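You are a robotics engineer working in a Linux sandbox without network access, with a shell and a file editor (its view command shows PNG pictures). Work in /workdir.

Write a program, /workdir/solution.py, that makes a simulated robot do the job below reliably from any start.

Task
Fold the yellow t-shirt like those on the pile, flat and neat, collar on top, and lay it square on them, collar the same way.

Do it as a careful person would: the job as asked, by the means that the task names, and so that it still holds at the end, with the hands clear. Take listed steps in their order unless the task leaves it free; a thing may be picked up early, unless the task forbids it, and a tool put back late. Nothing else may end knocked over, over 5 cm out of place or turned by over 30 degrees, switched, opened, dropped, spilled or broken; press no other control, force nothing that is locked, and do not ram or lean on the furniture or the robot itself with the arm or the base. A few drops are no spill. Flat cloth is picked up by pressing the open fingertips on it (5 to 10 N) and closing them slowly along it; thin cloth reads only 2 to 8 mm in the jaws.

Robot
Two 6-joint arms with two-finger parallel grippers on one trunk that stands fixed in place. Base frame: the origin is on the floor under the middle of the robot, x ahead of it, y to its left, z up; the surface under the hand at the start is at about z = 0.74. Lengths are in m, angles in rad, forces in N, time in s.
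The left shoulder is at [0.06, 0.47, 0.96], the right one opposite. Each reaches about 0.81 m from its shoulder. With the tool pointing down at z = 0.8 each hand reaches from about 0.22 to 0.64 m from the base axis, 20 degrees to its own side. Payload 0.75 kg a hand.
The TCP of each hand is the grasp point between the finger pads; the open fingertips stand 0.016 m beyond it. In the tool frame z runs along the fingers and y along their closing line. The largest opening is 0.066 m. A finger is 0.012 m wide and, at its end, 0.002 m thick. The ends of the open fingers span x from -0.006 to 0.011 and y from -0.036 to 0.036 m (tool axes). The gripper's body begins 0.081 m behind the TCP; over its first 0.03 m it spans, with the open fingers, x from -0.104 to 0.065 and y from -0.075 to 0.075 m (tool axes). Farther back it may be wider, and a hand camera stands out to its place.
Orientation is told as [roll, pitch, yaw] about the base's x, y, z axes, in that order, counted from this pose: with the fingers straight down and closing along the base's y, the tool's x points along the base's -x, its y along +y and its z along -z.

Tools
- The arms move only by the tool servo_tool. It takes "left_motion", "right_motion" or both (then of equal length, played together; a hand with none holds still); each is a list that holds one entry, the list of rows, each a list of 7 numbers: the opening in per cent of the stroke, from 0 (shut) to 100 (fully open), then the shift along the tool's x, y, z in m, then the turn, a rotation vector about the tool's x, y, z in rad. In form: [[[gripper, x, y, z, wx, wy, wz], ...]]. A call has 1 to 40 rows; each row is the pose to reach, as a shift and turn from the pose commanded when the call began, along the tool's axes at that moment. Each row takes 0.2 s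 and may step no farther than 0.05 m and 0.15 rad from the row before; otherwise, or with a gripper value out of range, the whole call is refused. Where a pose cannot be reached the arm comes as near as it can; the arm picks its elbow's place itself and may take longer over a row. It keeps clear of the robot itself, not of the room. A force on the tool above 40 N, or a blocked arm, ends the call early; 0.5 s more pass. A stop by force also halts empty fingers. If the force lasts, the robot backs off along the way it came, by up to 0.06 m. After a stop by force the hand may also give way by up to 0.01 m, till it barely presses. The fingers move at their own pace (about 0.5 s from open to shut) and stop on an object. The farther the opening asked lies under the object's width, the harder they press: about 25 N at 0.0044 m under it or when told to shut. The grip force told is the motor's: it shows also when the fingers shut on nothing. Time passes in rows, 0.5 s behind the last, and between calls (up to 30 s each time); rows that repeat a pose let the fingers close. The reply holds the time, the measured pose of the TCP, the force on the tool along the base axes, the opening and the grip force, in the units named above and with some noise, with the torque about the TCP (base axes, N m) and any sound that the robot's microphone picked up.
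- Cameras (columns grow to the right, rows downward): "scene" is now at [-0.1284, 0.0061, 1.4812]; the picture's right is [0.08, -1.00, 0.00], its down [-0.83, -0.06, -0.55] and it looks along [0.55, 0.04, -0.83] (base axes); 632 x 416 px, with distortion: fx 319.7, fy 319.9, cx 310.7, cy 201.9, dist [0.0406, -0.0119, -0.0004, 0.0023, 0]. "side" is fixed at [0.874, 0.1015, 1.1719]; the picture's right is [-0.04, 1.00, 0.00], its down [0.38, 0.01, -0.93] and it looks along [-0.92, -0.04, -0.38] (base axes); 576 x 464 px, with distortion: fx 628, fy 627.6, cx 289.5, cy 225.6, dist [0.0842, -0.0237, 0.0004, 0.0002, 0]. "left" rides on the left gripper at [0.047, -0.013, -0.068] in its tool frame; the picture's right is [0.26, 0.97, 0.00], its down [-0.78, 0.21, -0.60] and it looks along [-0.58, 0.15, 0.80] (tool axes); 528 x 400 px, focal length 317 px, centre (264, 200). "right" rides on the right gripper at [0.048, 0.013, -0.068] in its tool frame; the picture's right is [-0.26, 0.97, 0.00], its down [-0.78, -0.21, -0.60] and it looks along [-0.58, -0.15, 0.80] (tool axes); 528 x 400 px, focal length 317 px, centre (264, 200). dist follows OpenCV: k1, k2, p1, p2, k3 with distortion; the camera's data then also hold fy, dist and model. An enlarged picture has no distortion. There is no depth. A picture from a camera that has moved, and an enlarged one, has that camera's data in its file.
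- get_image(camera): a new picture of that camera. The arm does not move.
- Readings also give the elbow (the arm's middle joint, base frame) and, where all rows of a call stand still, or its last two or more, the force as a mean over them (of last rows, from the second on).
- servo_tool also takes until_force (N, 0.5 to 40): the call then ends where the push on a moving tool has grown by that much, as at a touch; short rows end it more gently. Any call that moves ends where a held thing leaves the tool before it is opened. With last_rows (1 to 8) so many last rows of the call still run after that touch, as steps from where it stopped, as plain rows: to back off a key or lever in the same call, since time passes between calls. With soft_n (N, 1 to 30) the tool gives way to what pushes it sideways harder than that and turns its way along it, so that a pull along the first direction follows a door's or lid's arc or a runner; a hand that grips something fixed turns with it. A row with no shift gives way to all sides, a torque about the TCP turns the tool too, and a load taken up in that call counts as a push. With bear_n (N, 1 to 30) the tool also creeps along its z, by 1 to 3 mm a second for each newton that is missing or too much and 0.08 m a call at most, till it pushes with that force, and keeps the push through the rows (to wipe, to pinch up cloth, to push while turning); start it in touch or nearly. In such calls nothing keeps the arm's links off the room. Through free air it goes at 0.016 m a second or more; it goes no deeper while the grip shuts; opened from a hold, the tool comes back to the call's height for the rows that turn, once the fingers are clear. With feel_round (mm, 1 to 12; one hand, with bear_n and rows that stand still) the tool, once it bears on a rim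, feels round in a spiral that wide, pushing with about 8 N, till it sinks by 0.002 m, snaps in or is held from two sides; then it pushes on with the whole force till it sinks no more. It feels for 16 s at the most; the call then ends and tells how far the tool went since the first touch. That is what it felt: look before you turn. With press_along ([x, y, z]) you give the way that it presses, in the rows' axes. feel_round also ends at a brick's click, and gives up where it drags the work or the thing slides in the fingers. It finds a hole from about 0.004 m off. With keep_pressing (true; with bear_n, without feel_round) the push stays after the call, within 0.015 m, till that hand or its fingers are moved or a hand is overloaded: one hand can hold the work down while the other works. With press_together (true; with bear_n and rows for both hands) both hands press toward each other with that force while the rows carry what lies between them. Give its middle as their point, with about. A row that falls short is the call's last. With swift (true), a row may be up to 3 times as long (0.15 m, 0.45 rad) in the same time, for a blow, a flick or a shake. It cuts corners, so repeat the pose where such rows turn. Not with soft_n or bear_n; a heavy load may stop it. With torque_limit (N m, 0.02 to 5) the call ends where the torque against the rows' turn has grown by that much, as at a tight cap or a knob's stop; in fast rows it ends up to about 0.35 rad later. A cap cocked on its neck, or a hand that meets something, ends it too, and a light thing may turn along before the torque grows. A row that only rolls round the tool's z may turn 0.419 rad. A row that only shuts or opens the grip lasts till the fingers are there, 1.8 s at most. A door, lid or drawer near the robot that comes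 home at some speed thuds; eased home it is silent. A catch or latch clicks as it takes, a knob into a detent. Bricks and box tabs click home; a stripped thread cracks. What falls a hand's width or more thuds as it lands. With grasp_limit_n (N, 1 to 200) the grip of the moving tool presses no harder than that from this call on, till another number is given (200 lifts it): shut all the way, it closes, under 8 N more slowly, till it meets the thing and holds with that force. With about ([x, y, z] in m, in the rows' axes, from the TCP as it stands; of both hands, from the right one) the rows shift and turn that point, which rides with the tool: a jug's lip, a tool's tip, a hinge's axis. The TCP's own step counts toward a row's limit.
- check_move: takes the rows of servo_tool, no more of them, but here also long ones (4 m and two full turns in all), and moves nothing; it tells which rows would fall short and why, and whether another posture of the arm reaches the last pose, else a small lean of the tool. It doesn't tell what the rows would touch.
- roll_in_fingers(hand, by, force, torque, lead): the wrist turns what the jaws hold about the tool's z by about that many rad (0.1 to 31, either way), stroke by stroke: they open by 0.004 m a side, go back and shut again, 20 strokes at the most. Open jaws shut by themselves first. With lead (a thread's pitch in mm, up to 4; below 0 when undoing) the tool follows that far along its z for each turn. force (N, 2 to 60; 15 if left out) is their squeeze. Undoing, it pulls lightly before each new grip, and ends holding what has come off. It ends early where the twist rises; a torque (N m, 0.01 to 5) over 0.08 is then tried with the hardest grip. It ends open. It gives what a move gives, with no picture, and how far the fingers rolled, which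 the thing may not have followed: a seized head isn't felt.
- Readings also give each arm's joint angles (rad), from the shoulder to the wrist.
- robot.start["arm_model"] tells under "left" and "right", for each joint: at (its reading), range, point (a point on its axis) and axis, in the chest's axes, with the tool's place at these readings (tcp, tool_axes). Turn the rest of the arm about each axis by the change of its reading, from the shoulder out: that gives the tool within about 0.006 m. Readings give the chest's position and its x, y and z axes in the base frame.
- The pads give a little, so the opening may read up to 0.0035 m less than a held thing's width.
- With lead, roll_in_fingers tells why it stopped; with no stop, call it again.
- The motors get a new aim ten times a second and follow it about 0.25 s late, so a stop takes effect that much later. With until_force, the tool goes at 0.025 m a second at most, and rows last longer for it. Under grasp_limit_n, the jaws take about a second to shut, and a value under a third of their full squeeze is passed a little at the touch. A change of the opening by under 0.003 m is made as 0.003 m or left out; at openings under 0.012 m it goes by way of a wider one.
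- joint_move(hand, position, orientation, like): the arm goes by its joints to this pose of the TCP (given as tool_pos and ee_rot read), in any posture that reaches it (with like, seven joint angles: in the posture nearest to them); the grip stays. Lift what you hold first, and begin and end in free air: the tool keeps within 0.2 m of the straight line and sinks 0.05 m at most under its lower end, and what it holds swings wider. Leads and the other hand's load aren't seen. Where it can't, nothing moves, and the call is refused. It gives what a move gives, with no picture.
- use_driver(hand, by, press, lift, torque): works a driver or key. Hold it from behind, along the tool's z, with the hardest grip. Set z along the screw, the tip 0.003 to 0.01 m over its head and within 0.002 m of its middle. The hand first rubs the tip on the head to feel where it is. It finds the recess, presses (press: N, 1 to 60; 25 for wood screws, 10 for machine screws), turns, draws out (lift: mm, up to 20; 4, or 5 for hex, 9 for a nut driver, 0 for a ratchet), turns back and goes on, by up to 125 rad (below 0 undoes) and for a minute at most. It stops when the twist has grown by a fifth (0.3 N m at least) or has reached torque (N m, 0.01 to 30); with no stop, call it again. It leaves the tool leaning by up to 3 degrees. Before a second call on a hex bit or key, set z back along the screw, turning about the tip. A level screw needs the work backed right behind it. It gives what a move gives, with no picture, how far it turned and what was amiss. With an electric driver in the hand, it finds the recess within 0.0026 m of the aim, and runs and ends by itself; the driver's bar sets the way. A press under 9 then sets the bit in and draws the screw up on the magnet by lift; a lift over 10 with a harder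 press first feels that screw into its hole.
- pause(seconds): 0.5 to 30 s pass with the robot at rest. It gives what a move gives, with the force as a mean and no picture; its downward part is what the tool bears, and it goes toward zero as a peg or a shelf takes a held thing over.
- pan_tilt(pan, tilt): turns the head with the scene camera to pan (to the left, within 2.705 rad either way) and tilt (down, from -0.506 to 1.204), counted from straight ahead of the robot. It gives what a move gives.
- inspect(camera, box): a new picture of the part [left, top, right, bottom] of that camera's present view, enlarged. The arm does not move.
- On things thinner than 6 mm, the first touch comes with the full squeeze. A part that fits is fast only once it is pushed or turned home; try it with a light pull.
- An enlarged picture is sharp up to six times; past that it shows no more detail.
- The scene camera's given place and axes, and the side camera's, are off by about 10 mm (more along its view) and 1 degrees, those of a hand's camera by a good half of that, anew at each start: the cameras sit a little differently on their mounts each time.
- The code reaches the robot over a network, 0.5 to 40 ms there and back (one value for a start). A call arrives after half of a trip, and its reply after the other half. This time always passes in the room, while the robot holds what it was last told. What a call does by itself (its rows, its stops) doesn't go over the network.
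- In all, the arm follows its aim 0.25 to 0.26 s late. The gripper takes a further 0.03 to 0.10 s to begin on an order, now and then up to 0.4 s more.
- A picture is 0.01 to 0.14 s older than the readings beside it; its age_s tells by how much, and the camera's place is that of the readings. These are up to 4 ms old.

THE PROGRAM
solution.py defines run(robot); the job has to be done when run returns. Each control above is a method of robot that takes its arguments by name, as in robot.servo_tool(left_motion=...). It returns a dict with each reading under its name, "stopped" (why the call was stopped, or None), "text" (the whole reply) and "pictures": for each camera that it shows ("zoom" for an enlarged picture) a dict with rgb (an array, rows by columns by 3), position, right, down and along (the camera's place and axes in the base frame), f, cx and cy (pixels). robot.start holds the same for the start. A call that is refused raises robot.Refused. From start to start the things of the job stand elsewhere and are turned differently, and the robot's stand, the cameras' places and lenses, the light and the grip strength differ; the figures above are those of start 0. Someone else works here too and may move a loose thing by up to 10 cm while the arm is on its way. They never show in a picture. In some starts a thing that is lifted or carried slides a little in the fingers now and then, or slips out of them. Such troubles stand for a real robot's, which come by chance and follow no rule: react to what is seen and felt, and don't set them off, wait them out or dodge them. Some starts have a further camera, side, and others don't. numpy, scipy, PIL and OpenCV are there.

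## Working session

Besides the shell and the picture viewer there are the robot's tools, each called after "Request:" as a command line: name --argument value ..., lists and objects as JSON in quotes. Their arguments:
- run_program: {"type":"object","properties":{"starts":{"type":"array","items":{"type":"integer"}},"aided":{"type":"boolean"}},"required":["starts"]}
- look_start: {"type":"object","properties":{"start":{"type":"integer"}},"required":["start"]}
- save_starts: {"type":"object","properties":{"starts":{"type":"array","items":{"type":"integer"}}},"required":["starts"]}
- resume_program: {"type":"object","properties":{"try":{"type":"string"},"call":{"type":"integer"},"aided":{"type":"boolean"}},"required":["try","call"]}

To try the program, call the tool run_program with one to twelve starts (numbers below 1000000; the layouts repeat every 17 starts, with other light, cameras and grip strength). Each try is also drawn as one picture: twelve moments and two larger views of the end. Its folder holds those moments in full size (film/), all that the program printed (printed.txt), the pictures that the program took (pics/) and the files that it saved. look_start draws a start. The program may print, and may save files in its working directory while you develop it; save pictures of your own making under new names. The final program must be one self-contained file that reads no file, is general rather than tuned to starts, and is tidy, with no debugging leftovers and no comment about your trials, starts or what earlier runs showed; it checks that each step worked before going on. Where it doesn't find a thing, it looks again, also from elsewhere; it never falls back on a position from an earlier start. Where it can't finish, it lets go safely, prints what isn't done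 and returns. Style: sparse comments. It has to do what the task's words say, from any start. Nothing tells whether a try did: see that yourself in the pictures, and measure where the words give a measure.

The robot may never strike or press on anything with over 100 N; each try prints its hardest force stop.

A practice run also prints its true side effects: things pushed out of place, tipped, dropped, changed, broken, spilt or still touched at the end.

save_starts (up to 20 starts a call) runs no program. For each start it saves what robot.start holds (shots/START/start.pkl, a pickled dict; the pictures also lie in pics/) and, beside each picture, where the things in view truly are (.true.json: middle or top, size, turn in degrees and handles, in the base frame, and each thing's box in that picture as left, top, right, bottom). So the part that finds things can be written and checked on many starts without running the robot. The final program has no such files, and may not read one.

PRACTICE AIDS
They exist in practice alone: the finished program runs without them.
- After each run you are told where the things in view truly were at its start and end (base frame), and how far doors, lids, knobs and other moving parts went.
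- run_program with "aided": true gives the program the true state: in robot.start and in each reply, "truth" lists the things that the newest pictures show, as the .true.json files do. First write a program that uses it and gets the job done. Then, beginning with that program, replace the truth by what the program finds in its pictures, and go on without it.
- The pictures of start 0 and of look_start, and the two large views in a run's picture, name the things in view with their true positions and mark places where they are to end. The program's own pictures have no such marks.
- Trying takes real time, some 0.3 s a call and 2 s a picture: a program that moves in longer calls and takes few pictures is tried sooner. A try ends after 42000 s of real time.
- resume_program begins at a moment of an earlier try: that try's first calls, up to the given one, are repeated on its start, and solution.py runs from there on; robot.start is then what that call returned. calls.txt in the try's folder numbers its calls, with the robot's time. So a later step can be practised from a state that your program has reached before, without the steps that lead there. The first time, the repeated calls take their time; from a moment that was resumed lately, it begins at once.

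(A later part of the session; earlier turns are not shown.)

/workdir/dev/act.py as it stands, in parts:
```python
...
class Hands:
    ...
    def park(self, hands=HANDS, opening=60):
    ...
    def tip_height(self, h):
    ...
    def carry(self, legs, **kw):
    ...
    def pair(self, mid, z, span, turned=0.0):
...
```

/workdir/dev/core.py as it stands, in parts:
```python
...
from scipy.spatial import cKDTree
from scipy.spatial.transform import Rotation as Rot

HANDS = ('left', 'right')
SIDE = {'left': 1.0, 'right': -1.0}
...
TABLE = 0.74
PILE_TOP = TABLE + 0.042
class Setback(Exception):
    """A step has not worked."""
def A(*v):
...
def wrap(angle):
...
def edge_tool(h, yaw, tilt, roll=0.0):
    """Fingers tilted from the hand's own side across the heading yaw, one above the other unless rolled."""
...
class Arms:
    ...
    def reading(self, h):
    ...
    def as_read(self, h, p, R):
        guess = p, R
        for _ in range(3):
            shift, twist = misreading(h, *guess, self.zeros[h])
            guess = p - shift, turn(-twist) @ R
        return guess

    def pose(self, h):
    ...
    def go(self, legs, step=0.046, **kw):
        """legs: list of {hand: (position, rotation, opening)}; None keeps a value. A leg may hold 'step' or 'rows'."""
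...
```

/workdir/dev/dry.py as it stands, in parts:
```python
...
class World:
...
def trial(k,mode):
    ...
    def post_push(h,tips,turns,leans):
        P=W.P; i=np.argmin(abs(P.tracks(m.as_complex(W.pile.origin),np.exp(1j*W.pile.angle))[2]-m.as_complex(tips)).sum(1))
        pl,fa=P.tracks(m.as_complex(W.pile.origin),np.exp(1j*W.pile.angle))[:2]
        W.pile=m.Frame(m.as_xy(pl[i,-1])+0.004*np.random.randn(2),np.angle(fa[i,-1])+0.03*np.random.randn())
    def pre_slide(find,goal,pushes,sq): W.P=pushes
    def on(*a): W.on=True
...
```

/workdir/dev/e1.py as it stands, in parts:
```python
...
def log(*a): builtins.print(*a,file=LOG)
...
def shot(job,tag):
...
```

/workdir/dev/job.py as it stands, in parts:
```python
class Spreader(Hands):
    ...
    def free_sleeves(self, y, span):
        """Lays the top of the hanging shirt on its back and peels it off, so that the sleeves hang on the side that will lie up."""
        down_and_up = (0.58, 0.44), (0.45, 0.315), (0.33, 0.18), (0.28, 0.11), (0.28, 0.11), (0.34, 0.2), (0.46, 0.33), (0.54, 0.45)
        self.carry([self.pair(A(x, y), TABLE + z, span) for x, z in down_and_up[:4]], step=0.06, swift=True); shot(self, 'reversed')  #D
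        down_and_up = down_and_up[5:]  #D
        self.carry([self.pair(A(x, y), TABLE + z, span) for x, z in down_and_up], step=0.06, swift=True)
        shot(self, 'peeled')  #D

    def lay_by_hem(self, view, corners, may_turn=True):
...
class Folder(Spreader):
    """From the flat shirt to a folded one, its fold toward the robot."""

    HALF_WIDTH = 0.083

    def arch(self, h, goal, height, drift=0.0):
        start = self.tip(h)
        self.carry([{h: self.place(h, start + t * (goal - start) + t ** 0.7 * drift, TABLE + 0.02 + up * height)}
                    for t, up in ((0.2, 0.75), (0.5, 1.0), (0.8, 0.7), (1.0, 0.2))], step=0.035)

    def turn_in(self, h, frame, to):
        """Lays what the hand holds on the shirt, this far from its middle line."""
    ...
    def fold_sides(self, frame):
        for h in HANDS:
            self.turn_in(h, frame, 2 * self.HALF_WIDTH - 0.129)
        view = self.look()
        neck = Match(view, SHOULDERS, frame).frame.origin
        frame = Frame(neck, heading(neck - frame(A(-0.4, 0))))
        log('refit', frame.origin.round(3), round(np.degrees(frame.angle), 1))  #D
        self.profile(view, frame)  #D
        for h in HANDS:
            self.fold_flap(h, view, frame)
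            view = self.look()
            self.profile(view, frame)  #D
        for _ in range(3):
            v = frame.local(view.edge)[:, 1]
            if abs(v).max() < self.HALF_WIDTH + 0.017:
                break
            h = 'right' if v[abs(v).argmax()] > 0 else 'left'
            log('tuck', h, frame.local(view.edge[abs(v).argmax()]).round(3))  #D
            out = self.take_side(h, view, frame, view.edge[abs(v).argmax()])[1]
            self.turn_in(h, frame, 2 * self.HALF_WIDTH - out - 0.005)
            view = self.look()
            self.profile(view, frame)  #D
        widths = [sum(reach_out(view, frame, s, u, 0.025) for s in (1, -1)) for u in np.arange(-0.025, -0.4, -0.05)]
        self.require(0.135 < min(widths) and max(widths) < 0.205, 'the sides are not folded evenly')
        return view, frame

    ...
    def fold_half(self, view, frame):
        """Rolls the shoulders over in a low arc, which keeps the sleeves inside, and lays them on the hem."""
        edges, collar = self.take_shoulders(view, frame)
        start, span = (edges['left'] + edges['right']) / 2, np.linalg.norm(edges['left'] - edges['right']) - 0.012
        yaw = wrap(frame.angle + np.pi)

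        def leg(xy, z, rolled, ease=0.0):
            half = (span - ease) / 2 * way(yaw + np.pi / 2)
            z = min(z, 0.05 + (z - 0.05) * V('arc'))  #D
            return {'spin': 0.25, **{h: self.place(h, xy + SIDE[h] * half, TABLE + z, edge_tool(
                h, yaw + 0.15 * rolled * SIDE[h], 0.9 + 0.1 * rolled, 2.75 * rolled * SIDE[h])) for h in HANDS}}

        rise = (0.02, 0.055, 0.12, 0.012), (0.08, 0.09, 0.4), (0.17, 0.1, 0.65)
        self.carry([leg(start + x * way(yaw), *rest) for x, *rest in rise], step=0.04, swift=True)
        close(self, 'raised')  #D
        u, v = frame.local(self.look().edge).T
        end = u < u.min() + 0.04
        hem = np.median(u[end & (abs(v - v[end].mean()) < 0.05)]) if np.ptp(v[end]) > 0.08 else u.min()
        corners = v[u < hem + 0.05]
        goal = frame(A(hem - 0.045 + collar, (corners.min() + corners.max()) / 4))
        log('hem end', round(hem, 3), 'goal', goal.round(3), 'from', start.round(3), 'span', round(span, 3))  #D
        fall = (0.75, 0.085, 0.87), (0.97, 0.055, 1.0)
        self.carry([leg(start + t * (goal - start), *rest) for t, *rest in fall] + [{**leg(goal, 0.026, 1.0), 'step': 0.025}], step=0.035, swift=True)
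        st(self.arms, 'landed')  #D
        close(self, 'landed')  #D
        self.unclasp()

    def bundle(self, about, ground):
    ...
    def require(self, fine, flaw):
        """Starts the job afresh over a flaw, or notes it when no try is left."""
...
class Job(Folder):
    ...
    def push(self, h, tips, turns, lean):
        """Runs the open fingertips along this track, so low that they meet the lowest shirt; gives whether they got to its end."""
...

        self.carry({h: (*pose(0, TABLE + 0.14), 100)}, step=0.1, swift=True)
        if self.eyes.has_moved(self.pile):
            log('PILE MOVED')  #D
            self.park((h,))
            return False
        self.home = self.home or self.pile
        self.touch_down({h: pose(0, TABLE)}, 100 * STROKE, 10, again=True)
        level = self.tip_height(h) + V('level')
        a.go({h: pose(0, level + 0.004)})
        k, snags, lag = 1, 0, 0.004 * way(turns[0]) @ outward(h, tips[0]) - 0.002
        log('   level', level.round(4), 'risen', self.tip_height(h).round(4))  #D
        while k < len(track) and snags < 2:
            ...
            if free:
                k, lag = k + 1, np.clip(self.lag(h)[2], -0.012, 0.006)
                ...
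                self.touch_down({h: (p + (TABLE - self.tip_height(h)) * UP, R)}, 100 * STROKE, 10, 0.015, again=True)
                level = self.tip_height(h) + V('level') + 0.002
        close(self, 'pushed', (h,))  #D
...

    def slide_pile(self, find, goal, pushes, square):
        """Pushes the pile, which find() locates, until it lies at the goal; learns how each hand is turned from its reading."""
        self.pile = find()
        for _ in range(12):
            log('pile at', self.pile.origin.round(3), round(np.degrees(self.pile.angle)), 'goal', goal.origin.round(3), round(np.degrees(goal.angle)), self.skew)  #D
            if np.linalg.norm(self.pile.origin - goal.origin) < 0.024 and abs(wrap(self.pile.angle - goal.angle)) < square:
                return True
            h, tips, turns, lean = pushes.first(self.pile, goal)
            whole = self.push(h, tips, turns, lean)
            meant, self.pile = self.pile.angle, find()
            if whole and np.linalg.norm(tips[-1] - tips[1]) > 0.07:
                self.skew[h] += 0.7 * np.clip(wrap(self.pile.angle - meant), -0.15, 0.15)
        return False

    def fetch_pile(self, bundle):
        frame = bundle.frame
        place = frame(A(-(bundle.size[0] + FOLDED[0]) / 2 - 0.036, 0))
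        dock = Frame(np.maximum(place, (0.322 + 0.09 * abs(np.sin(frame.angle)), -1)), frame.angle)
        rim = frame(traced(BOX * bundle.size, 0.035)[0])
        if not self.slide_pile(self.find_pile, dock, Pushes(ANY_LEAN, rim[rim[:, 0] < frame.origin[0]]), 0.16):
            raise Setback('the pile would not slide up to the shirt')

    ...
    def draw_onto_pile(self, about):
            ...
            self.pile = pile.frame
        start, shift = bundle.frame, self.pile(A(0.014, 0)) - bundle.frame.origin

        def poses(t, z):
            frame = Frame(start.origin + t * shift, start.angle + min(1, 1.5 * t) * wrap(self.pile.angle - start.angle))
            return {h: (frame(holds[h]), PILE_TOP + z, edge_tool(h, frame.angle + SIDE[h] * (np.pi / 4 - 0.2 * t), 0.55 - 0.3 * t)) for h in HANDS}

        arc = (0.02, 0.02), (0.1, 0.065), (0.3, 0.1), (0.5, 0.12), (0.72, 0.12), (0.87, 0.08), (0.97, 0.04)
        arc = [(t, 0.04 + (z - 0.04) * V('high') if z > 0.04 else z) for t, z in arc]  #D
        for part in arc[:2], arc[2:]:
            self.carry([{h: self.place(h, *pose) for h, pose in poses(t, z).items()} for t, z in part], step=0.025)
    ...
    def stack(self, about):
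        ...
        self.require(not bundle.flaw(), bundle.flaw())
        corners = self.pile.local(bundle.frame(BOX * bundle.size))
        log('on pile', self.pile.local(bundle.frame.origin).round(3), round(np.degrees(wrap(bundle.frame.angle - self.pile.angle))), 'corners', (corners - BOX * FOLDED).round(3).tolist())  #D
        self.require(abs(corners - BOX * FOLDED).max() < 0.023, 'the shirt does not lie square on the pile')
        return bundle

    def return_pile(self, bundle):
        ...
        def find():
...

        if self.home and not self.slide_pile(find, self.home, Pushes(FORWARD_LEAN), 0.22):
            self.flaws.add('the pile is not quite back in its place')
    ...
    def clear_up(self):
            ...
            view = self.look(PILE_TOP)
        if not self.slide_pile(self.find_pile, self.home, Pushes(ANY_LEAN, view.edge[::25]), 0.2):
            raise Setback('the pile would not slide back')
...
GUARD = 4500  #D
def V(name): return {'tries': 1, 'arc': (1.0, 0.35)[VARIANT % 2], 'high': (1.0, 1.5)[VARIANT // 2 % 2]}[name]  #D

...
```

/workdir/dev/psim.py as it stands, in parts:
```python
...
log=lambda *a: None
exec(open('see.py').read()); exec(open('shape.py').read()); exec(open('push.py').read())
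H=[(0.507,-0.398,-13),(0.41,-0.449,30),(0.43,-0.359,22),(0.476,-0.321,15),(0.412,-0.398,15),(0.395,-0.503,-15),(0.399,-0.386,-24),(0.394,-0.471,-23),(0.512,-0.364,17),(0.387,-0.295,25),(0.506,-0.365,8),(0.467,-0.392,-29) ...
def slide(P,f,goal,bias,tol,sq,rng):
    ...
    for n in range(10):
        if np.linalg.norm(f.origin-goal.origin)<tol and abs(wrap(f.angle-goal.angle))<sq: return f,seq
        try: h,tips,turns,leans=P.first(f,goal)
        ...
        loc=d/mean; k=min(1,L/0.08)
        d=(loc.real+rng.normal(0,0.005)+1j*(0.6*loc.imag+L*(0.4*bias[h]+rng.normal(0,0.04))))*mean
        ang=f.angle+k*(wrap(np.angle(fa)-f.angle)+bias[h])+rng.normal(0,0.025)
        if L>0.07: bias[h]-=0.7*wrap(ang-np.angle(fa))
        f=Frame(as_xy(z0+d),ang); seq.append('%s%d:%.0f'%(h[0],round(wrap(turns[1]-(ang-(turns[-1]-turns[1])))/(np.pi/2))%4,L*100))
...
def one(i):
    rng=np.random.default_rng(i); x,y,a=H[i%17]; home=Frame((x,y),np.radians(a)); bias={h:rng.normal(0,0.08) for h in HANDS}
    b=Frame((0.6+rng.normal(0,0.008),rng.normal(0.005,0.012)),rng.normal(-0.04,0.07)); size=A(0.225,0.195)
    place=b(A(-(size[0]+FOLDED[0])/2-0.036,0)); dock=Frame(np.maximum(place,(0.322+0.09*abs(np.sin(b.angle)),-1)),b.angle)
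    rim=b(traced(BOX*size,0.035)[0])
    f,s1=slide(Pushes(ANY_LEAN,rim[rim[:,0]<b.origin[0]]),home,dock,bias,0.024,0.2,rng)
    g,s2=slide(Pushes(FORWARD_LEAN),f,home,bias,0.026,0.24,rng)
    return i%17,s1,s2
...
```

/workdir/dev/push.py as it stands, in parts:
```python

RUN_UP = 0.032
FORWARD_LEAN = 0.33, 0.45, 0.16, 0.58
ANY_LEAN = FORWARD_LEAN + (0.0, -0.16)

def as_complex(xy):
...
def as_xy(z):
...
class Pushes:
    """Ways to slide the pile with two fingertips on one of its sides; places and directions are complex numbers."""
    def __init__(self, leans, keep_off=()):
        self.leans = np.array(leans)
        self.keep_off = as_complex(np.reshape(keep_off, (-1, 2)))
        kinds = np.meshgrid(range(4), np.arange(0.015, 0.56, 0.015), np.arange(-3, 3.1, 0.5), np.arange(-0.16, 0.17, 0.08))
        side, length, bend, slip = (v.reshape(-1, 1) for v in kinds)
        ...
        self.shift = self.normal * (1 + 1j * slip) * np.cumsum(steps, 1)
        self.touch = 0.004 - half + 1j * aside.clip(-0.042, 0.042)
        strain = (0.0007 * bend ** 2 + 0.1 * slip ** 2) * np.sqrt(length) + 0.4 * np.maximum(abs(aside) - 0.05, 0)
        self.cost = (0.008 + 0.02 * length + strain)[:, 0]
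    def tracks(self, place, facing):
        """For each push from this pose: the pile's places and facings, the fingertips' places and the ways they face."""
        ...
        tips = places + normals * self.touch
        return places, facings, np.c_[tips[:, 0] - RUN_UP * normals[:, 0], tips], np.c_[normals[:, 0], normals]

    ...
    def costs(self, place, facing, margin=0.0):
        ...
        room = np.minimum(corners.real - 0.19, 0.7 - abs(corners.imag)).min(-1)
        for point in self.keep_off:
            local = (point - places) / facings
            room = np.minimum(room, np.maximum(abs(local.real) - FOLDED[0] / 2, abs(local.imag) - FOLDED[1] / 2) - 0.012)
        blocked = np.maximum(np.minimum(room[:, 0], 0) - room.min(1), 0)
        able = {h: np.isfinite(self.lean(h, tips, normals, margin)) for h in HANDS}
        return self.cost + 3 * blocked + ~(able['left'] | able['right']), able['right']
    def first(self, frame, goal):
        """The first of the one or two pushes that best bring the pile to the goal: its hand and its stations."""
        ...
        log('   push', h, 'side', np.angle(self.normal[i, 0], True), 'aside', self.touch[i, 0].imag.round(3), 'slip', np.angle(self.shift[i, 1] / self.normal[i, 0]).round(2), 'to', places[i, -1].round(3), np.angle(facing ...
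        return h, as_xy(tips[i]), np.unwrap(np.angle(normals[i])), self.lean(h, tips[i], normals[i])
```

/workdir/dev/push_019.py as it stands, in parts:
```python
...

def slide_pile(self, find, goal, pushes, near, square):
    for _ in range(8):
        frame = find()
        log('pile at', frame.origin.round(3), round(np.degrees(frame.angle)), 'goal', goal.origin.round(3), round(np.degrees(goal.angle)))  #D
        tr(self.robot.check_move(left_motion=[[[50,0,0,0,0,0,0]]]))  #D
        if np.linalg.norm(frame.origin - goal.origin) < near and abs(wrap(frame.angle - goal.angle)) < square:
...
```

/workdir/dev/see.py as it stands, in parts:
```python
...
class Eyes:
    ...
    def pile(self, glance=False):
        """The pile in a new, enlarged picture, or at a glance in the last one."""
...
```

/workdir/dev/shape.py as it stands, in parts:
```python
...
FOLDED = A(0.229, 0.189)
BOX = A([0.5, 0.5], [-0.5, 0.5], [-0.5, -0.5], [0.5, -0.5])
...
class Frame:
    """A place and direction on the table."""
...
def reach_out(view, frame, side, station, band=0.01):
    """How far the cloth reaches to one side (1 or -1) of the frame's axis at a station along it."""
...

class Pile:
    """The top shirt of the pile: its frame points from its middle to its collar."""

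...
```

```bash
cd /workdir/dev; for f in core see shape act push job; do cp $f.py ${f}_025.py; done
python3 - <<'EOF'
import re
def sub(fn, a, b, n=1):
    s=open(fn).read(); assert s.count(a)>=1, (fn,a); open(fn,'w').write(s.replace(a,b,n))
sub('core.py','from scipy.spatial.transform import Rotation as Rot\n','from scipy.spatial.transform import Rotation as Rot\nfrom scipy.stats import theilslopes\n')
# shape
sub('shape.py','''class Pile:
''','''def centred(view, frame):
    """The frame, moved onto the middle line of the shirt whose sides are folded in."""
    stations = np.arange(-0.05, -0.37, -0.02)
    slope, offset = theilslopes([(reach_out(view, frame, 1, u) - reach_out(view, frame, -1, u)) / 2 for u in stations], stations, method='joint')[:2]
    return Frame(frame(A(0, offset)), frame.angle + slope)


class Pile:
''')
# job: free sleeves
sub('job.py','''        self.carry([self.pair(A(x, y), TABLE + z, span) for x, z in down_and_up[:4]], step=0.06, swift=True); shot(self, 'reversed')  #D
        down_and_up = down_and_up[5:]  #D
''','')
sub('job.py','''        shot(self, 'peeled')  #D
''','')
sub('job.py','HALF_WIDTH = 0.083','HALF_WIDTH = 0.081')
sub('job.py','''        for _ in range(3):
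            v = frame.local(view.edge)[:, 1]
            if abs(v).max() < self.HALF_WIDTH + 0.017:
                break
''','''        for tucks_left in (2, 1, 0):
            frame = centred(view, frame)
            v = frame.local(view.edge)[:, 1]
            if abs(v).max() < self.HALF_WIDTH + 0.027 or not tucks_left:
                break
''')
sub('job.py','max(widths) < 0.205','max(widths) < 0.2')
sub('job.py','''            z = min(z, 0.05 + (z - 0.05) * V('arc'))  #D
''','')
sub('job.py','rise = (0.02, 0.055, 0.12, 0.012), (0.08, 0.09, 0.4), (0.17, 0.1, 0.65)','rise = (0.02, 0.052, 0.12, 0.012), (0.08, 0.064, 0.4), (0.17, 0.068, 0.65)')
sub('job.py','fall = (0.75, 0.085, 0.87), (0.97, 0.055, 1.0)','fall = (0.75, 0.062, 0.87), (0.97, 0.052, 1.0)')
sub('job.py','''        corners = v[u < hem + 0.05]
        goal = frame(A(hem - 0.045 + collar, (corners.min() + corners.max()) / 4))
''','''        corners = v[u < hem + 0.07]
        goal = frame(A(hem - 0.062 + collar, np.clip((corners.min() + corners.max()) / 2, -0.02, 0.02)))
''')
# push
sub('job.py','''        level = self.tip_height(h) + V('level')
        a.go({h: pose(0, level + 0.004)})
''','''        level = self.tip_height(h) + 0.005
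        if level > TABLE + 0.02:
            raise Setback('the fingers came down on the pile')
        a.go({h: pose(0, level + 0.004)})
''')
sub('job.py',"level = self.tip_height(h) + V('level') + 0.002","level = min(self.tip_height(h) + 0.007, level + 0.005)")
sub('job.py','''    def slide_pile(self, find, goal, pushes, square):
        """Pushes the pile, which find() locates, until it lies at the goal; learns how each hand is turned from its reading."""
        self.pile = find()
        for _ in range(12):
''','''    def slide_pile(self, find, goal, pushes, near, square):
        """Pushes the pile, which find() locates, until it lies at the goal; learns how each hand is turned from its reading."""
        self.pile = find()
        for ease in np.linspace(1, 1.6, 13):
''')
sub('job.py','''            if np.linalg.norm(self.pile.origin - goal.origin) < 0.024 and abs(wrap(self.pile.angle - goal.angle)) < square:
                return True
            h, tips, turns, lean = pushes.first(self.pile, goal)
            whole = self.push(h, tips, turns, lean)
            meant, self.pile = self.pile.angle, find()
            if whole and np.linalg.norm(tips[-1] - tips[1]) > 0.07:
                self.skew[h] += 0.7 * np.clip(wrap(self.pile.angle - meant), -0.15, 0.15)
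''','''            if np.linalg.norm(self.pile.origin - goal.origin) < ease * near and abs(wrap(self.pile.angle - goal.angle)) < ease * square:
                return True
            h, tips, turns, lean = pushes.first(self.pile, goal)
            try:
                whole = self.push(h, tips, turns, lean)
            except Setback:
                log('PUSH SETBACK', sys.exc_info()[1])  #D
                whole, pushes.run_up = False, min(pushes.run_up + 0.018, 0.07)
                self.park()
            meant, self.pile = self.pile.angle, find()
            if whole and np.linalg.norm(tips[-1] - tips[1]) > 0.07:
                self.skew[h] = np.clip(self.skew[h] + 0.5 * np.clip(wrap(self.pile.angle - meant), -0.15, 0.15), -0.15, 0.15)
''')
sub('job.py','(bundle.size[0] + FOLDED[0]) / 2 - 0.036','(bundle.size[0] + FOLDED[0]) / 2 - 0.04')
sub('job.py','rim[rim[:, 0] < frame.origin[0]]), 0.16)','rim[rim[:, 0] < frame.origin[0]]), 0.025, 0.15)')
sub('job.py','Pushes(FORWARD_LEAN), 0.22)','Pushes(FORWARD_LEAN), 0.02, 0.17)')
sub('job.py','Pushes(ANY_LEAN, view.edge[::25]), 0.2)','Pushes(ANY_LEAN, view.edge[::25]), 0.02, 0.17)')
# tow
sub('job.py','''        start, shift = bundle.frame, self.pile(A(0.014, 0)) - bundle.frame.origin

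        def poses(t, z):
            frame = Frame(start.origin + t * shift, start.angle + min(1, 1.5 * t) * wrap(self.pile.angle - start.angle))
            return {h: (frame(holds[h]), PILE_TOP + z, edge_tool(h, frame.angle + SIDE[h] * (np.pi / 4 - 0.2 * t), 0.55 - 0.3 * t)) for h in HANDS}
''','''        middle = (holds['left'] + holds['right']) / 2
        start, end = self.pile.local(bundle.frame(middle)), middle + A(0.014, 0)

        def poses(t, z):
            in_line = min(1.0, t / 0.35)
            frame = Frame(self.pile(start + A(t, in_line) * (end - start)), self.pile.angle + (1 - in_line) * wrap(bundle.frame.angle - self.pile.angle))
            return {h: (frame(holds[h] - middle), PILE_TOP + z, edge_tool(h, frame.angle + SIDE[h] * (np.pi / 4 - 0.2 * t), 0.55 - 0.3 * t))
                    for h in HANDS}
''')
sub('job.py','''        arc = [(t, 0.04 + (z - 0.04) * V('high') if z > 0.04 else z) for t, z in arc]  #D
''','')
sub('job.py','''        corners = self.pile.local(bundle.frame(BOX * bundle.size))
        log('on pile', self.pile.local(bundle.frame.origin).round(3), round(np.degrees(wrap(bundle.frame.angle - self.pile.angle))), 'corners', (corners - BOX * FOLDED).round(3).tolist())  #D
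        self.require(abs(corners - BOX * FOLDED).max() < 0.023, 'the shirt does not lie square on the pile')
''','''        edges = np.percentile(self.pile.local(bundle.edge), (0, 100), axis=0) - A(-FOLDED, FOLDED) / 2
        askew = wrap(bundle.frame.angle - self.pile.angle)
        log('on pile', self.pile.local(bundle.frame.origin).round(3), round(np.degrees(askew)), 'edges', edges.round(3).tolist())  #D
        self.require(abs(edges).max() < 0.023 and abs(askew) < 0.15, 'the shirt does not lie square on the pile')
''')
sub('job.py',"""def V(name): return {'tries': 1, 'arc': (1.0, 0.35)[VARIANT % 2], 'high': (1.0, 1.5)[VARIANT // 2 % 2]}[name]  #D""","""def V(name): return {'tries': 1}[name]  #D""")
# planner
sub('push.py','RUN_UP = 0.032\nFORWARD_LEAN = 0.33, 0.45, 0.16, 0.58\nANY_LEAN = FORWARD_LEAN + (0.0, -0.16)','FORWARD_LEAN = 0.45, 0.33, 0.58, 0.16\nANY_LEAN = 0.33, 0.45, 0.16, 0.58, 0.0, -0.16')
sub('push.py','        self.leans = np.array(leans)\n','        self.leans, self.run_up = np.array(leans), 0.034\n')
sub('push.py','np.arange(-0.16, 0.17, 0.08))','np.linspace(-0.07, 0.07, 5))')
sub('push.py','''        self.touch = 0.004 - half + 1j * aside.clip(-0.042, 0.042)
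        strain = (0.0007 * bend ** 2 + 0.1 * slip ** 2)''','''        self.touch = 0.004 - half + 1j * (aside + slip * length * np.linspace(-0.5, 0.5, 7)).clip(-0.042, 0.042)
        strain = (0.0007 * bend ** 2 + 0.5 * slip ** 2)''')
sub('push.py','tips[:, 0] - RUN_UP * normals','tips[:, 0] - self.run_up * normals')
sub('push.py','''        for point in self.keep_off:
            local = (point - places) / facings
            room = np.minimum(room, np.maximum(abs(local.real) - FOLDED[0] / 2, abs(local.imag) - FOLDED[1] / 2) - 0.012)
        blocked = np.maximum(np.minimum(room[:, 0], 0) - room.min(1), 0)
''','''        stray = 0.012 + 0.06 * np.minimum(abs(self.shift), 0.3)
        for point in self.keep_off:
            local = (point - places) / facings
            room = np.minimum(room, np.maximum(abs(local.real) - FOLDED[0] / 2, abs(local.imag) - FOLDED[1] / 2) - stray)
        blocked = np.maximum(np.minimum(room[:, 0], 0) - room.min(1), 0)
''')
sub('push.py','''        return h, as_xy(tips[i]), np.unwrap(np.angle(normals[i])), self.lean(h, tips[i], normals[i])''','''        lean = self.lean(h, tips[i], normals[i])
        early = np.interp(lean, (0.1, 0.33), (0.012, 0)) * np.r_[0, 0, np.linspace(0.2, 1, 6)] * min(1.0, abs(self.shift[i, -1]) / 0.04)
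        return h, as_xy(tips[i] - early * normals[i]), np.unwrap(np.angle(normals[i])), lean''')
sub('psim.py','0.6*loc.imag','loc.imag')
sub('psim.py','-0.036,0)','-0.04,0)')
sub('psim.py','bias,0.024,0.2,rng','bias,0.025,0.15,rng')
sub('psim.py','bias,0.026,0.24,rng','bias,0.02,0.17,rng')
sub('psim.py','        if np.linalg.norm(f.origin-goal.origin)<tol and abs(wrap(f.angle-goal.angle))<sq:','        if np.linalg.norm(f.origin-goal.origin)<tol*(1+0.05*n) and abs(wrap(f.angle-goal.angle))<sq*(1+0.05*n):')
sub('psim.py','bias[h]-=0.7*','bias[h]-=0.5*')
sub('psim.py','rng.normal(0,0.08)','rng.normal(0,0.06)')
sub('dry.py','def pre_slide(find,goal,pushes,sq)','def pre_slide(find,goal,pushes,*a)')
sub('dry.py','i=np.argmin(abs(P.tracks(m.as_complex(W.pile.origin),np.exp(1j*W.pile.angle))[2]-m.as_complex(tips)).sum(1))','i=np.argmin(abs(P.tracks(m.as_complex(W.pile.origin),np.exp(1j*W.pile.angle))[2]-m.as_complex(tips)).sum(1))')
EOF
python3 -c "import scipy; print(scipy.__version__)"; ./mk.sh core.py e1.py see.py shape.py act.py push.py job.py; timeout 500 python3 psim.py 170
```

```text
1.16.1
built
12 r2:12 r1:37 r1:27 l3:28 r1:4 l3:4 | l3:16 r3:19
[  0  29 111  23   6   0   1] [  0   1 106  59   4] 22.647869348526
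```

```bash
cd /workdir/dev; timeout 560 python3 dry.py 9 0:redo 1 14 2>&1 | cut -c1-200 | tail -120
```

```text
===== 9
-- spread 1.5
-- fold_sides 17.9
-- fold_half 49.7
       hem end -0.4 goal [0.657 0.007] from [0.305 0.025] span 0.166
-- slide_pile 64.5
          push right side 90.0 aside 0.018 slip -0.04 to (0.325+0.011j) -2.0 cost 0.016 0.001 0.33
-- push 64.5
-- draw_onto_pile 80.8
JOINT left [0.488 0.108 0.762] [-0.68  0.65 -0.78 -0.23  0.25 -1.26] 0.04
JOINT left [0.488 0.108 0.763] [-0.68  0.65 -0.78 -0.23  0.25 -1.26] 0.0
       on pile [-0. -0.] 2 edges [[0.006, -0.004], [-0.007, 0.004]]
-- return_pile 95.8
-- slide_pile 95.8
          push left side -90.0 aside -0.012 slip 0.02 to (0.35-0.182j) 11.0 cost 0.012 0.011 0.45
-- push 95.8
          push right side -90.0 aside -0.031 slip -0.0 to (0.385-0.29j) 25.0 cost 0.013 0.001 0.45
-- push 108.6
Done: the folded shirt lies on the pile.
   end t 120 off [0.007 0.005] 5
===== 0:redo
-- spread 1.5
-- fold_sides 42.9
       tuck right [-0.411  0.148]
-- fold_half 85.2
       hem end -0.399 goal [0.657 0.   ] from [ 0.305 -0.   ] span 0.164
-- slide_pile 100.0
          push right side 180.0 aside -0.025 slip 0.06 to (0.343-0.387j) 1.0 cost 0.012 0.016 -0.16
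-- push 100.0
          push right side 90.0 aside -0.02 slip 0.07 to (0.317-0.012j) 2.0 cost 0.017 0.002 0.33
-- push 111.7
-- draw_onto_pile 128.7
       on pile [ 0.05 -0.  ] -2 edges [[0.056, -0.004], [0.045, 0.003]]
       FLAW the shirt does not lie square on the pile
       FAILED the shirt does not lie square on the pile
Setback: the shirt does not lie square on the pile
-- clear_up 145.3
-- slide_pile 156.9
          push left side -90.0 aside -0.039 slip 0.11 to (0.406-0.234j) 31.0 cost 0.015 0.085 0.58
-- push 156.9
JOINT left [0.279 0.033 0.755] [-1.02  0.77 -0.99 -1.38  0.22  1.71] 0.25
JOINT left [0.282 0.004 0.755] [-1.06  0.72 -0.92 -1.09  0.19  1.33] 0.38
JOINT left [ 0.288 -0.024  0.755] [-1.1   0.67 -0.86 -0.68  0.18  0.86] 0.48
JOINT left [ 0.294 -0.053  0.755] [-1.12  0.6  -0.78 -0.33  0.22  0.43] 0.42
          push right side 0.0 aside 0.0 slip 0.03 to (0.484-0.182j) 28.0 cost 0.01 0.016 -0.16
-- push 171.1
          push right side -90.0 aside 0.022 slip 0.02 to (0.507-0.396j) -12.0 cost 0.016 0.0 0.33
-- push 180.3
-- spread 194.5
-- fold_sides 236.6
       tuck right [-0.411  0.148]
-- fold_half 278.9
       hem end -0.399 goal [0.657 0.   ] from [ 0.305 -0.   ] span 0.164
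-- slide_pile 293.7
          push right side 180.0 aside -0.006 slip 0.01 to (0.318-0.356j) -8.0 cost 0.012 0.016 -0.16
-- push 293.7
          push right side 90.0 aside -0.018 slip 0.02 to (0.344-0.185j) 7.0 cost 0.012 0.013 0.33
-- push 306.1
          push right side 90.0 aside 0.006 slip -0.01 to (0.323-0.015j) 5.0 cost 0.011 0.001 0.33
-- push 318.7
-- draw_onto_pile 330.8
       on pile [-0. -0.] -3 edges [[0.006, -0.005], [-0.006, 0.005]]
-- return_pile 345.6
-- slide_pile 345.6
          push left side -90.0 aside -0.033 slip 0.1 to (0.396-0.242j) 24.0 cost 0.015 0.087 0.58
-- push 345.6
JOINT left [0.283 0.117 0.893] [-0.85  1.26 -0.69 -0.74  0.53  1.25] 0.65
JOINT left [0.289 0.032 0.754] [-0.99  0.75 -0.97 -1.3   0.25  1.67] 0.24
JOINT left [0.293 0.004 0.754] [-1.03  0.71 -0.91 -1.06  0.23  1.36] 0.31
JOINT left [ 0.299 -0.023  0.754] [-1.06  0.65 -0.84 -0.77  0.23  1.  ] 0.35
          push right side -90.0 aside 0.009 slip -0.01 to (0.478-0.572j) -2.0 cost 0.016 0.013 0.45
-- push 359.6
          push right side 90.0 aside 0.031 slip -0.09 to (0.508-0.393j) -15.0 cost 0.013 0.0 0.45
-- push 376.8
Done: the folded shirt lies on the pile.
   end t 390 off [ 0.007 -0.002] -11
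===== 1
-- spread 1.5
-- fold_sides 17.9
-- fold_half 49.9
       hem end -0.399 goal [ 0.657 -0.   ] from [0.305 0.   ] span 0.164
-- slide_pile 64.7
          push right side 90.0 aside 0.018 slip -0.05 to (0.321-0.09j) -2.0 cost 0.016 0.011 0.33
-- push 64.7
          push right side 90.0 aside 0.005 slip -0.03 to (0.322+0.007j) -3.0 cost 0.01 0.001 0.33
-- push 82.4
-- draw_onto_pile 92.7
       on pile [0. 0.] 2 edges [[0.006, -0.004], [-0.005, 0.005]]
-- return_pile 107.5
-- slide_pile 107.5
          push left side -90.0 aside -0.006 slip 0.01 to (0.322-0.147j) 3.0 cost 0.011 0.015 0.45
-- push 107.5
          push right side -90.0 aside -0.024 slip 0.05 to (0.403-0.445j) 35.0 cost 0.016 0.003 0.33
-- push 119.6
Done: the folded shirt lies on the pile.
   end t 136 off [-0.002  0.002] 5
===== 14
-- spread 1.5
-- fold_sides 17.9
-- fold_half 49.9
JOINT right [ 0.309 -0.015  0.796] [ 0.94  0.8  -0.92  1.66  0.33 -0.23] 0.79
       hem end -0.4 goal [0.657 0.018] from [0.307 0.067] span 0.165
-- slide_pile 64.9
          push right side 90.0 aside 0.015 slip -0.02 to (0.317+0.056j) -5.0 cost 0.017 0.006 0.33
-- push 64.9
-- draw_onto_pile 81.4
       on pile [-0.  0.] -3 edges [[0.006, -0.004], [-0.006, 0.004]]
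-- return_pile 96.6
-- slide_pile 96.6
          push left side -90.0 aside -0.033 slip 0.08 to (0.391-0.228j) 30.0 cost 0.016 0.009 0.58
-- push 96.6
JOINT left [0.282 0.048 0.756] [-0.98  0.79 -1.01 -1.44  0.25  1.83] 0.2
JOINT left [0.284 0.018 0.756] [-1.04  0.74 -0.95 -1.22  0.2   1.51] 0.31
JOINT left [ 0.286 -0.011  0.756] [-1.08  0.69 -0.89 -0.86  0.18  1.07] 0.45
JOINT left [ 0.29  -0.04   0.756] [-1.11  0.64 -0.82 -0.46  0.2   0.59] 0.48
          push right side -90.0 aside 0.0 slip 0.0 to (0.408-0.256j) 33.0 cost 0.009 0.0 0.45
-- push 112.2
Done: the folded shirt lies on the pile.
   end t 122 off [-0.001 -0.002] -5
```

```bash
cd /workdir/dev; grep -n -B12 -A4 "JOINT" fake.py | cut -c1-220; cd ../runs; grep -h -A14 "push left.* 0.58" 025_start*/log.txt | grep -E "push|seg|JAM|SHORT|STOP" | cut -c1-150 | head -40
```

```text
21-        for h in('left','right'):
22-            if h+'_motion' in kw:
23-                rows=np.array(kw[h+'_motion'][0]); assert len(rows)<=40; json.dumps(kw)
24-                assert (rows[:,0]>=0).all() and (rows[:,0]<=100).all()
25-                z=np.vstack([np.zeros(7),rows])
26-                assert np.linalg.norm(np.diff(z[:,1:4],axis=0),axis=1).max()<=0.05*m
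27-                Q=Rot.from_rotvec(z[:,4:]); assert (Q[:-1].inv()*Q[1:]).magnitude().max()<=0.15*m
28-                if np.linalg.norm(np.diff(z[:,4:],axis=0),axis=1).max()>0.15*m: print('rotvec diff',np.linalg.norm(np.diff(z[:,4:],axis=0),axis=1).max())
29-                R=Rot.from_euler('xyz',r[h+'_ee_rot']).as_matrix()@DOWN
30-                for q in rows:
31-                    sl=s.mod.slack(h,r[h+'_tool_pos']+R@q[1:4],R@Rot.from_rotvec(q[4:]).as_matrix())
32-                    P=r[h+'_tool_pos']+R@q[1:4]; M=R@Rot.from_rotvec(q[4:]).as_matrix(); track.setdefault(h,[]).append((P,M)); j=ik(h,P,M); j0=s.j.get(h,j); s.j[h]=j
33:                    if j[4]<0.25 or j[4]>2.15 or abs(j[5])>2.95 or abs(j[3])>2.5 or np.abs(j-j0).max()>0.62: print('JOINT',h,P.round(3),j.round(2),np.abs(j-j0).max().round(2))
34-                    low=min((P+M@np.array([x,y,-0.075]))[2] for x in(-0.104,0.075) for y in(-0.075,0.075) if abs(x)<1) if 0 else min((P+M@np.array(c))[2] for c in([0.075,0.03,-0.06],[0.075,-0.03,-0.06],[-0.104,0.03,-0
35-                    if low<0.742: print('LOW',h,P.round(3),low.round(3))
36-                    if sl<-0.008: print('OUT OF REACH',h,(r[h+'_tool_pos']+R@q[1:4]).round(3),sl)
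37-                r[h+'_tool_pos']=(r[h+'_tool_pos']+R@rows[-1,1:4]).round(4).tolist()
   push left side -90.0 aside -0.021 slip 0.17 to (0.397-0.218j) 5.0 cost 0.014 0.015 0.58
   seg 1 [0.334 0.098] z 0.9 lag [ 0. -1.  2.] F [-4.4, 6.3, 5.2] 
JAM 2 [0.342 0.091] z 1.3 lag [0. 0. 0.] F [-1.3, 2.7, 3.1] stopped in row 1 (left hand): the force on the tool passed its limit at 40 N (the readings
JAM 2 [0.347 0.098] z -1.9 lag [0. 0. 0.] F [1.2, -2.2, 0.1] stopped in row 2 (left hand): the force on the tool passed its limit at 44 N (the reading
STOP t=315.7 real=1360 stopped in row 1 (left hand): the force on the tool passed its limit at 44 N (the readings are from after the stop); the comman
   push left side -90.0 aside -0.033 slip 0.19 to (0.448-0.21j) 23.0 cost 0.014 0.073 0.58
   seg 1 [0.325 0.092] z 0.9 lag [0. 2. 2.] F [-2.8, 3.1, 3.4] 
   seg 2 [0.328 0.064] z -1.0 lag [1. 3. 1.] F [-2.8, 3.5, 2.6] 
   seg 3 [0.334 0.035] z -0.4 lag [2. 4. 1.] F [-3.1, 6.2, 2.2] 
   seg 4 [0.34  0.005] z -0.4 lag [2. 3. 1.] F [-2.8, 4.3, 2.6] 
   seg 5 [ 0.347 -0.023] z 0.1 lag [3. 4. 1.] F [-2.7, 6.0, 2.1] 
   seg 6 [ 0.354 -0.052] z -1.1 lag [ 2.  4. -0.] F [-4.3, 5.4, 2.8] 
   seg 7 [ 0.363 -0.081] z -1.2 lag [ 2.  3. -2.] F [-4.6, 7.2, 3.2] 
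   seg 8 [ 0.375 -0.108] z -1.1 lag [ 3.  4. -3.] F [-5.4, 8.1, 2.5] 
   seg 9 [ 0.386 -0.136] z -0.5 lag [ 3.  4. -3.] F [-5.2, 9.9, 2.3] 
   push left side -90.0 aside -0.033 slip 0.19 to (0.424-0.23j) 21.0 cost 0.015 0.075 0.58
   seg 1 [0.313 0.095] z 1.0 lag [2. 2. 2.] F [-3.7, 2.3, 2.9] 
   seg 2 [0.315 0.066] z -0.9 lag [3. 2. 1.] F [-1.9, 3.3, 3.3] 
   seg 3 [0.317 0.039] z -0.5 lag [3. 3. 1.] F [-2.7, 4.8, 3.2] 
   seg 4 [0.321 0.011] z -0.5 lag [3. 3. 1.] F [-2.7, 5.1, 3.2] 
   seg 5 [ 0.323 -0.016] z -0.4 lag [1. 4. 0.] F [-1.6, 4.8, 3.4] 
   seg 6 [ 0.331 -0.044] z -1.1 lag [ 3.  4. -1.] F [-3.6, 5.6, 3.1] 
   seg 7 [ 0.338 -0.071] z -0.1 lag [ 3.  5. -1.] F [-3.9, 6.1, 2.6] 
   seg 8 [ 0.345 -0.098] z -1.1 lag [ 2.  5. -2.] F [-4.7, 7.2, 3.0] 
   seg 9 [ 0.355 -0.125] z -1.3 lag [ 4.  5. -3.] F [-4.9, 9.4, 2.4] 
   seg 10 [ 0.365 -0.153] z -0.2 lag [ 4.  4. -3.] F [-5.3, 11.5, 2.8] 
   push left side -90.0 aside -0.036 slip 0.05 to (0.398-0.233j) 32.0 cost 0.015 0.009 0.58
   seg 1 [0.319 0.056] z 3.3 lag [4. 8. 5.] F [-3.9, 6.0, 4.7] 
JAM 2 [0.323 0.042] z 3.7 lag [0. 0. 0.] F [2.1, -3.4, -1.2] stopped in row 1 (left hand): the force on the tool passed its limit at 40 N (the reading
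JAM 2 [0.329 0.05 ] z 1.8 lag [0. 0. 0.] F [2.3, -3.5, -0.6] stopped in row 2 (left hand): the force on the tool passed its limit at 40 N (the reading
   push left side -90.0 aside -0.036 slip 0.04 to (0.393-0.232j) 30.0 cost 0.014 0.009 0.58
   seg 1 [0.321 0.043] z 3.6 lag [ 8. 10.  5.] F [-2.0, 7.3, 4.7] 
JAM 2 [0.324 0.034] z 3.7 lag [0. 0. 0.] F [2.7, -4.2, 0.0] stopped in row 1 (left hand): the force on the tool passed its limit at 40 N (the readings
JAM 2 [0.329 0.041] z 1.4 lag [0. 0. 0.] F [1.9, -4.5, 0.4] stopped in row 2 (left hand): the force on the tool passed its limit at 40 N (the readings
   push left side -90.0 aside -0.042 slip 0.12 to (0.397-0.238j) 27.0 cost 0.015 0.011 0.58
   seg 1 [0.321 0.039] z 3.7 lag [ 8. 10.  5.] F [-3.4, 5.6, 4.5] 
   seg 2 [0.321 0.008] z 3.4 lag [13.  8.  8.] F [-5.8, 14.7, 15.0] 
JAM 3 [ 0.322 -0.   ] z 3.6 lag [0. 0. 0.] F [4.4, -6.1, -1.8] stopped in row 1 (left hand): the force on the tool passed its limit at 40 N (the readi
JAM 3 [0.331 0.006] z 1.4 lag [0. 0. 0.] F [2.5, -4.2, -1.2] stopped in row 2 (left hand): the force on the tool passed its limit at 40 N (the reading
   push left side -90.0 aside -0.03 slip 0.05 to (0.389-0.233j) 30.0 cost 0.015 0.009 0.58
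```

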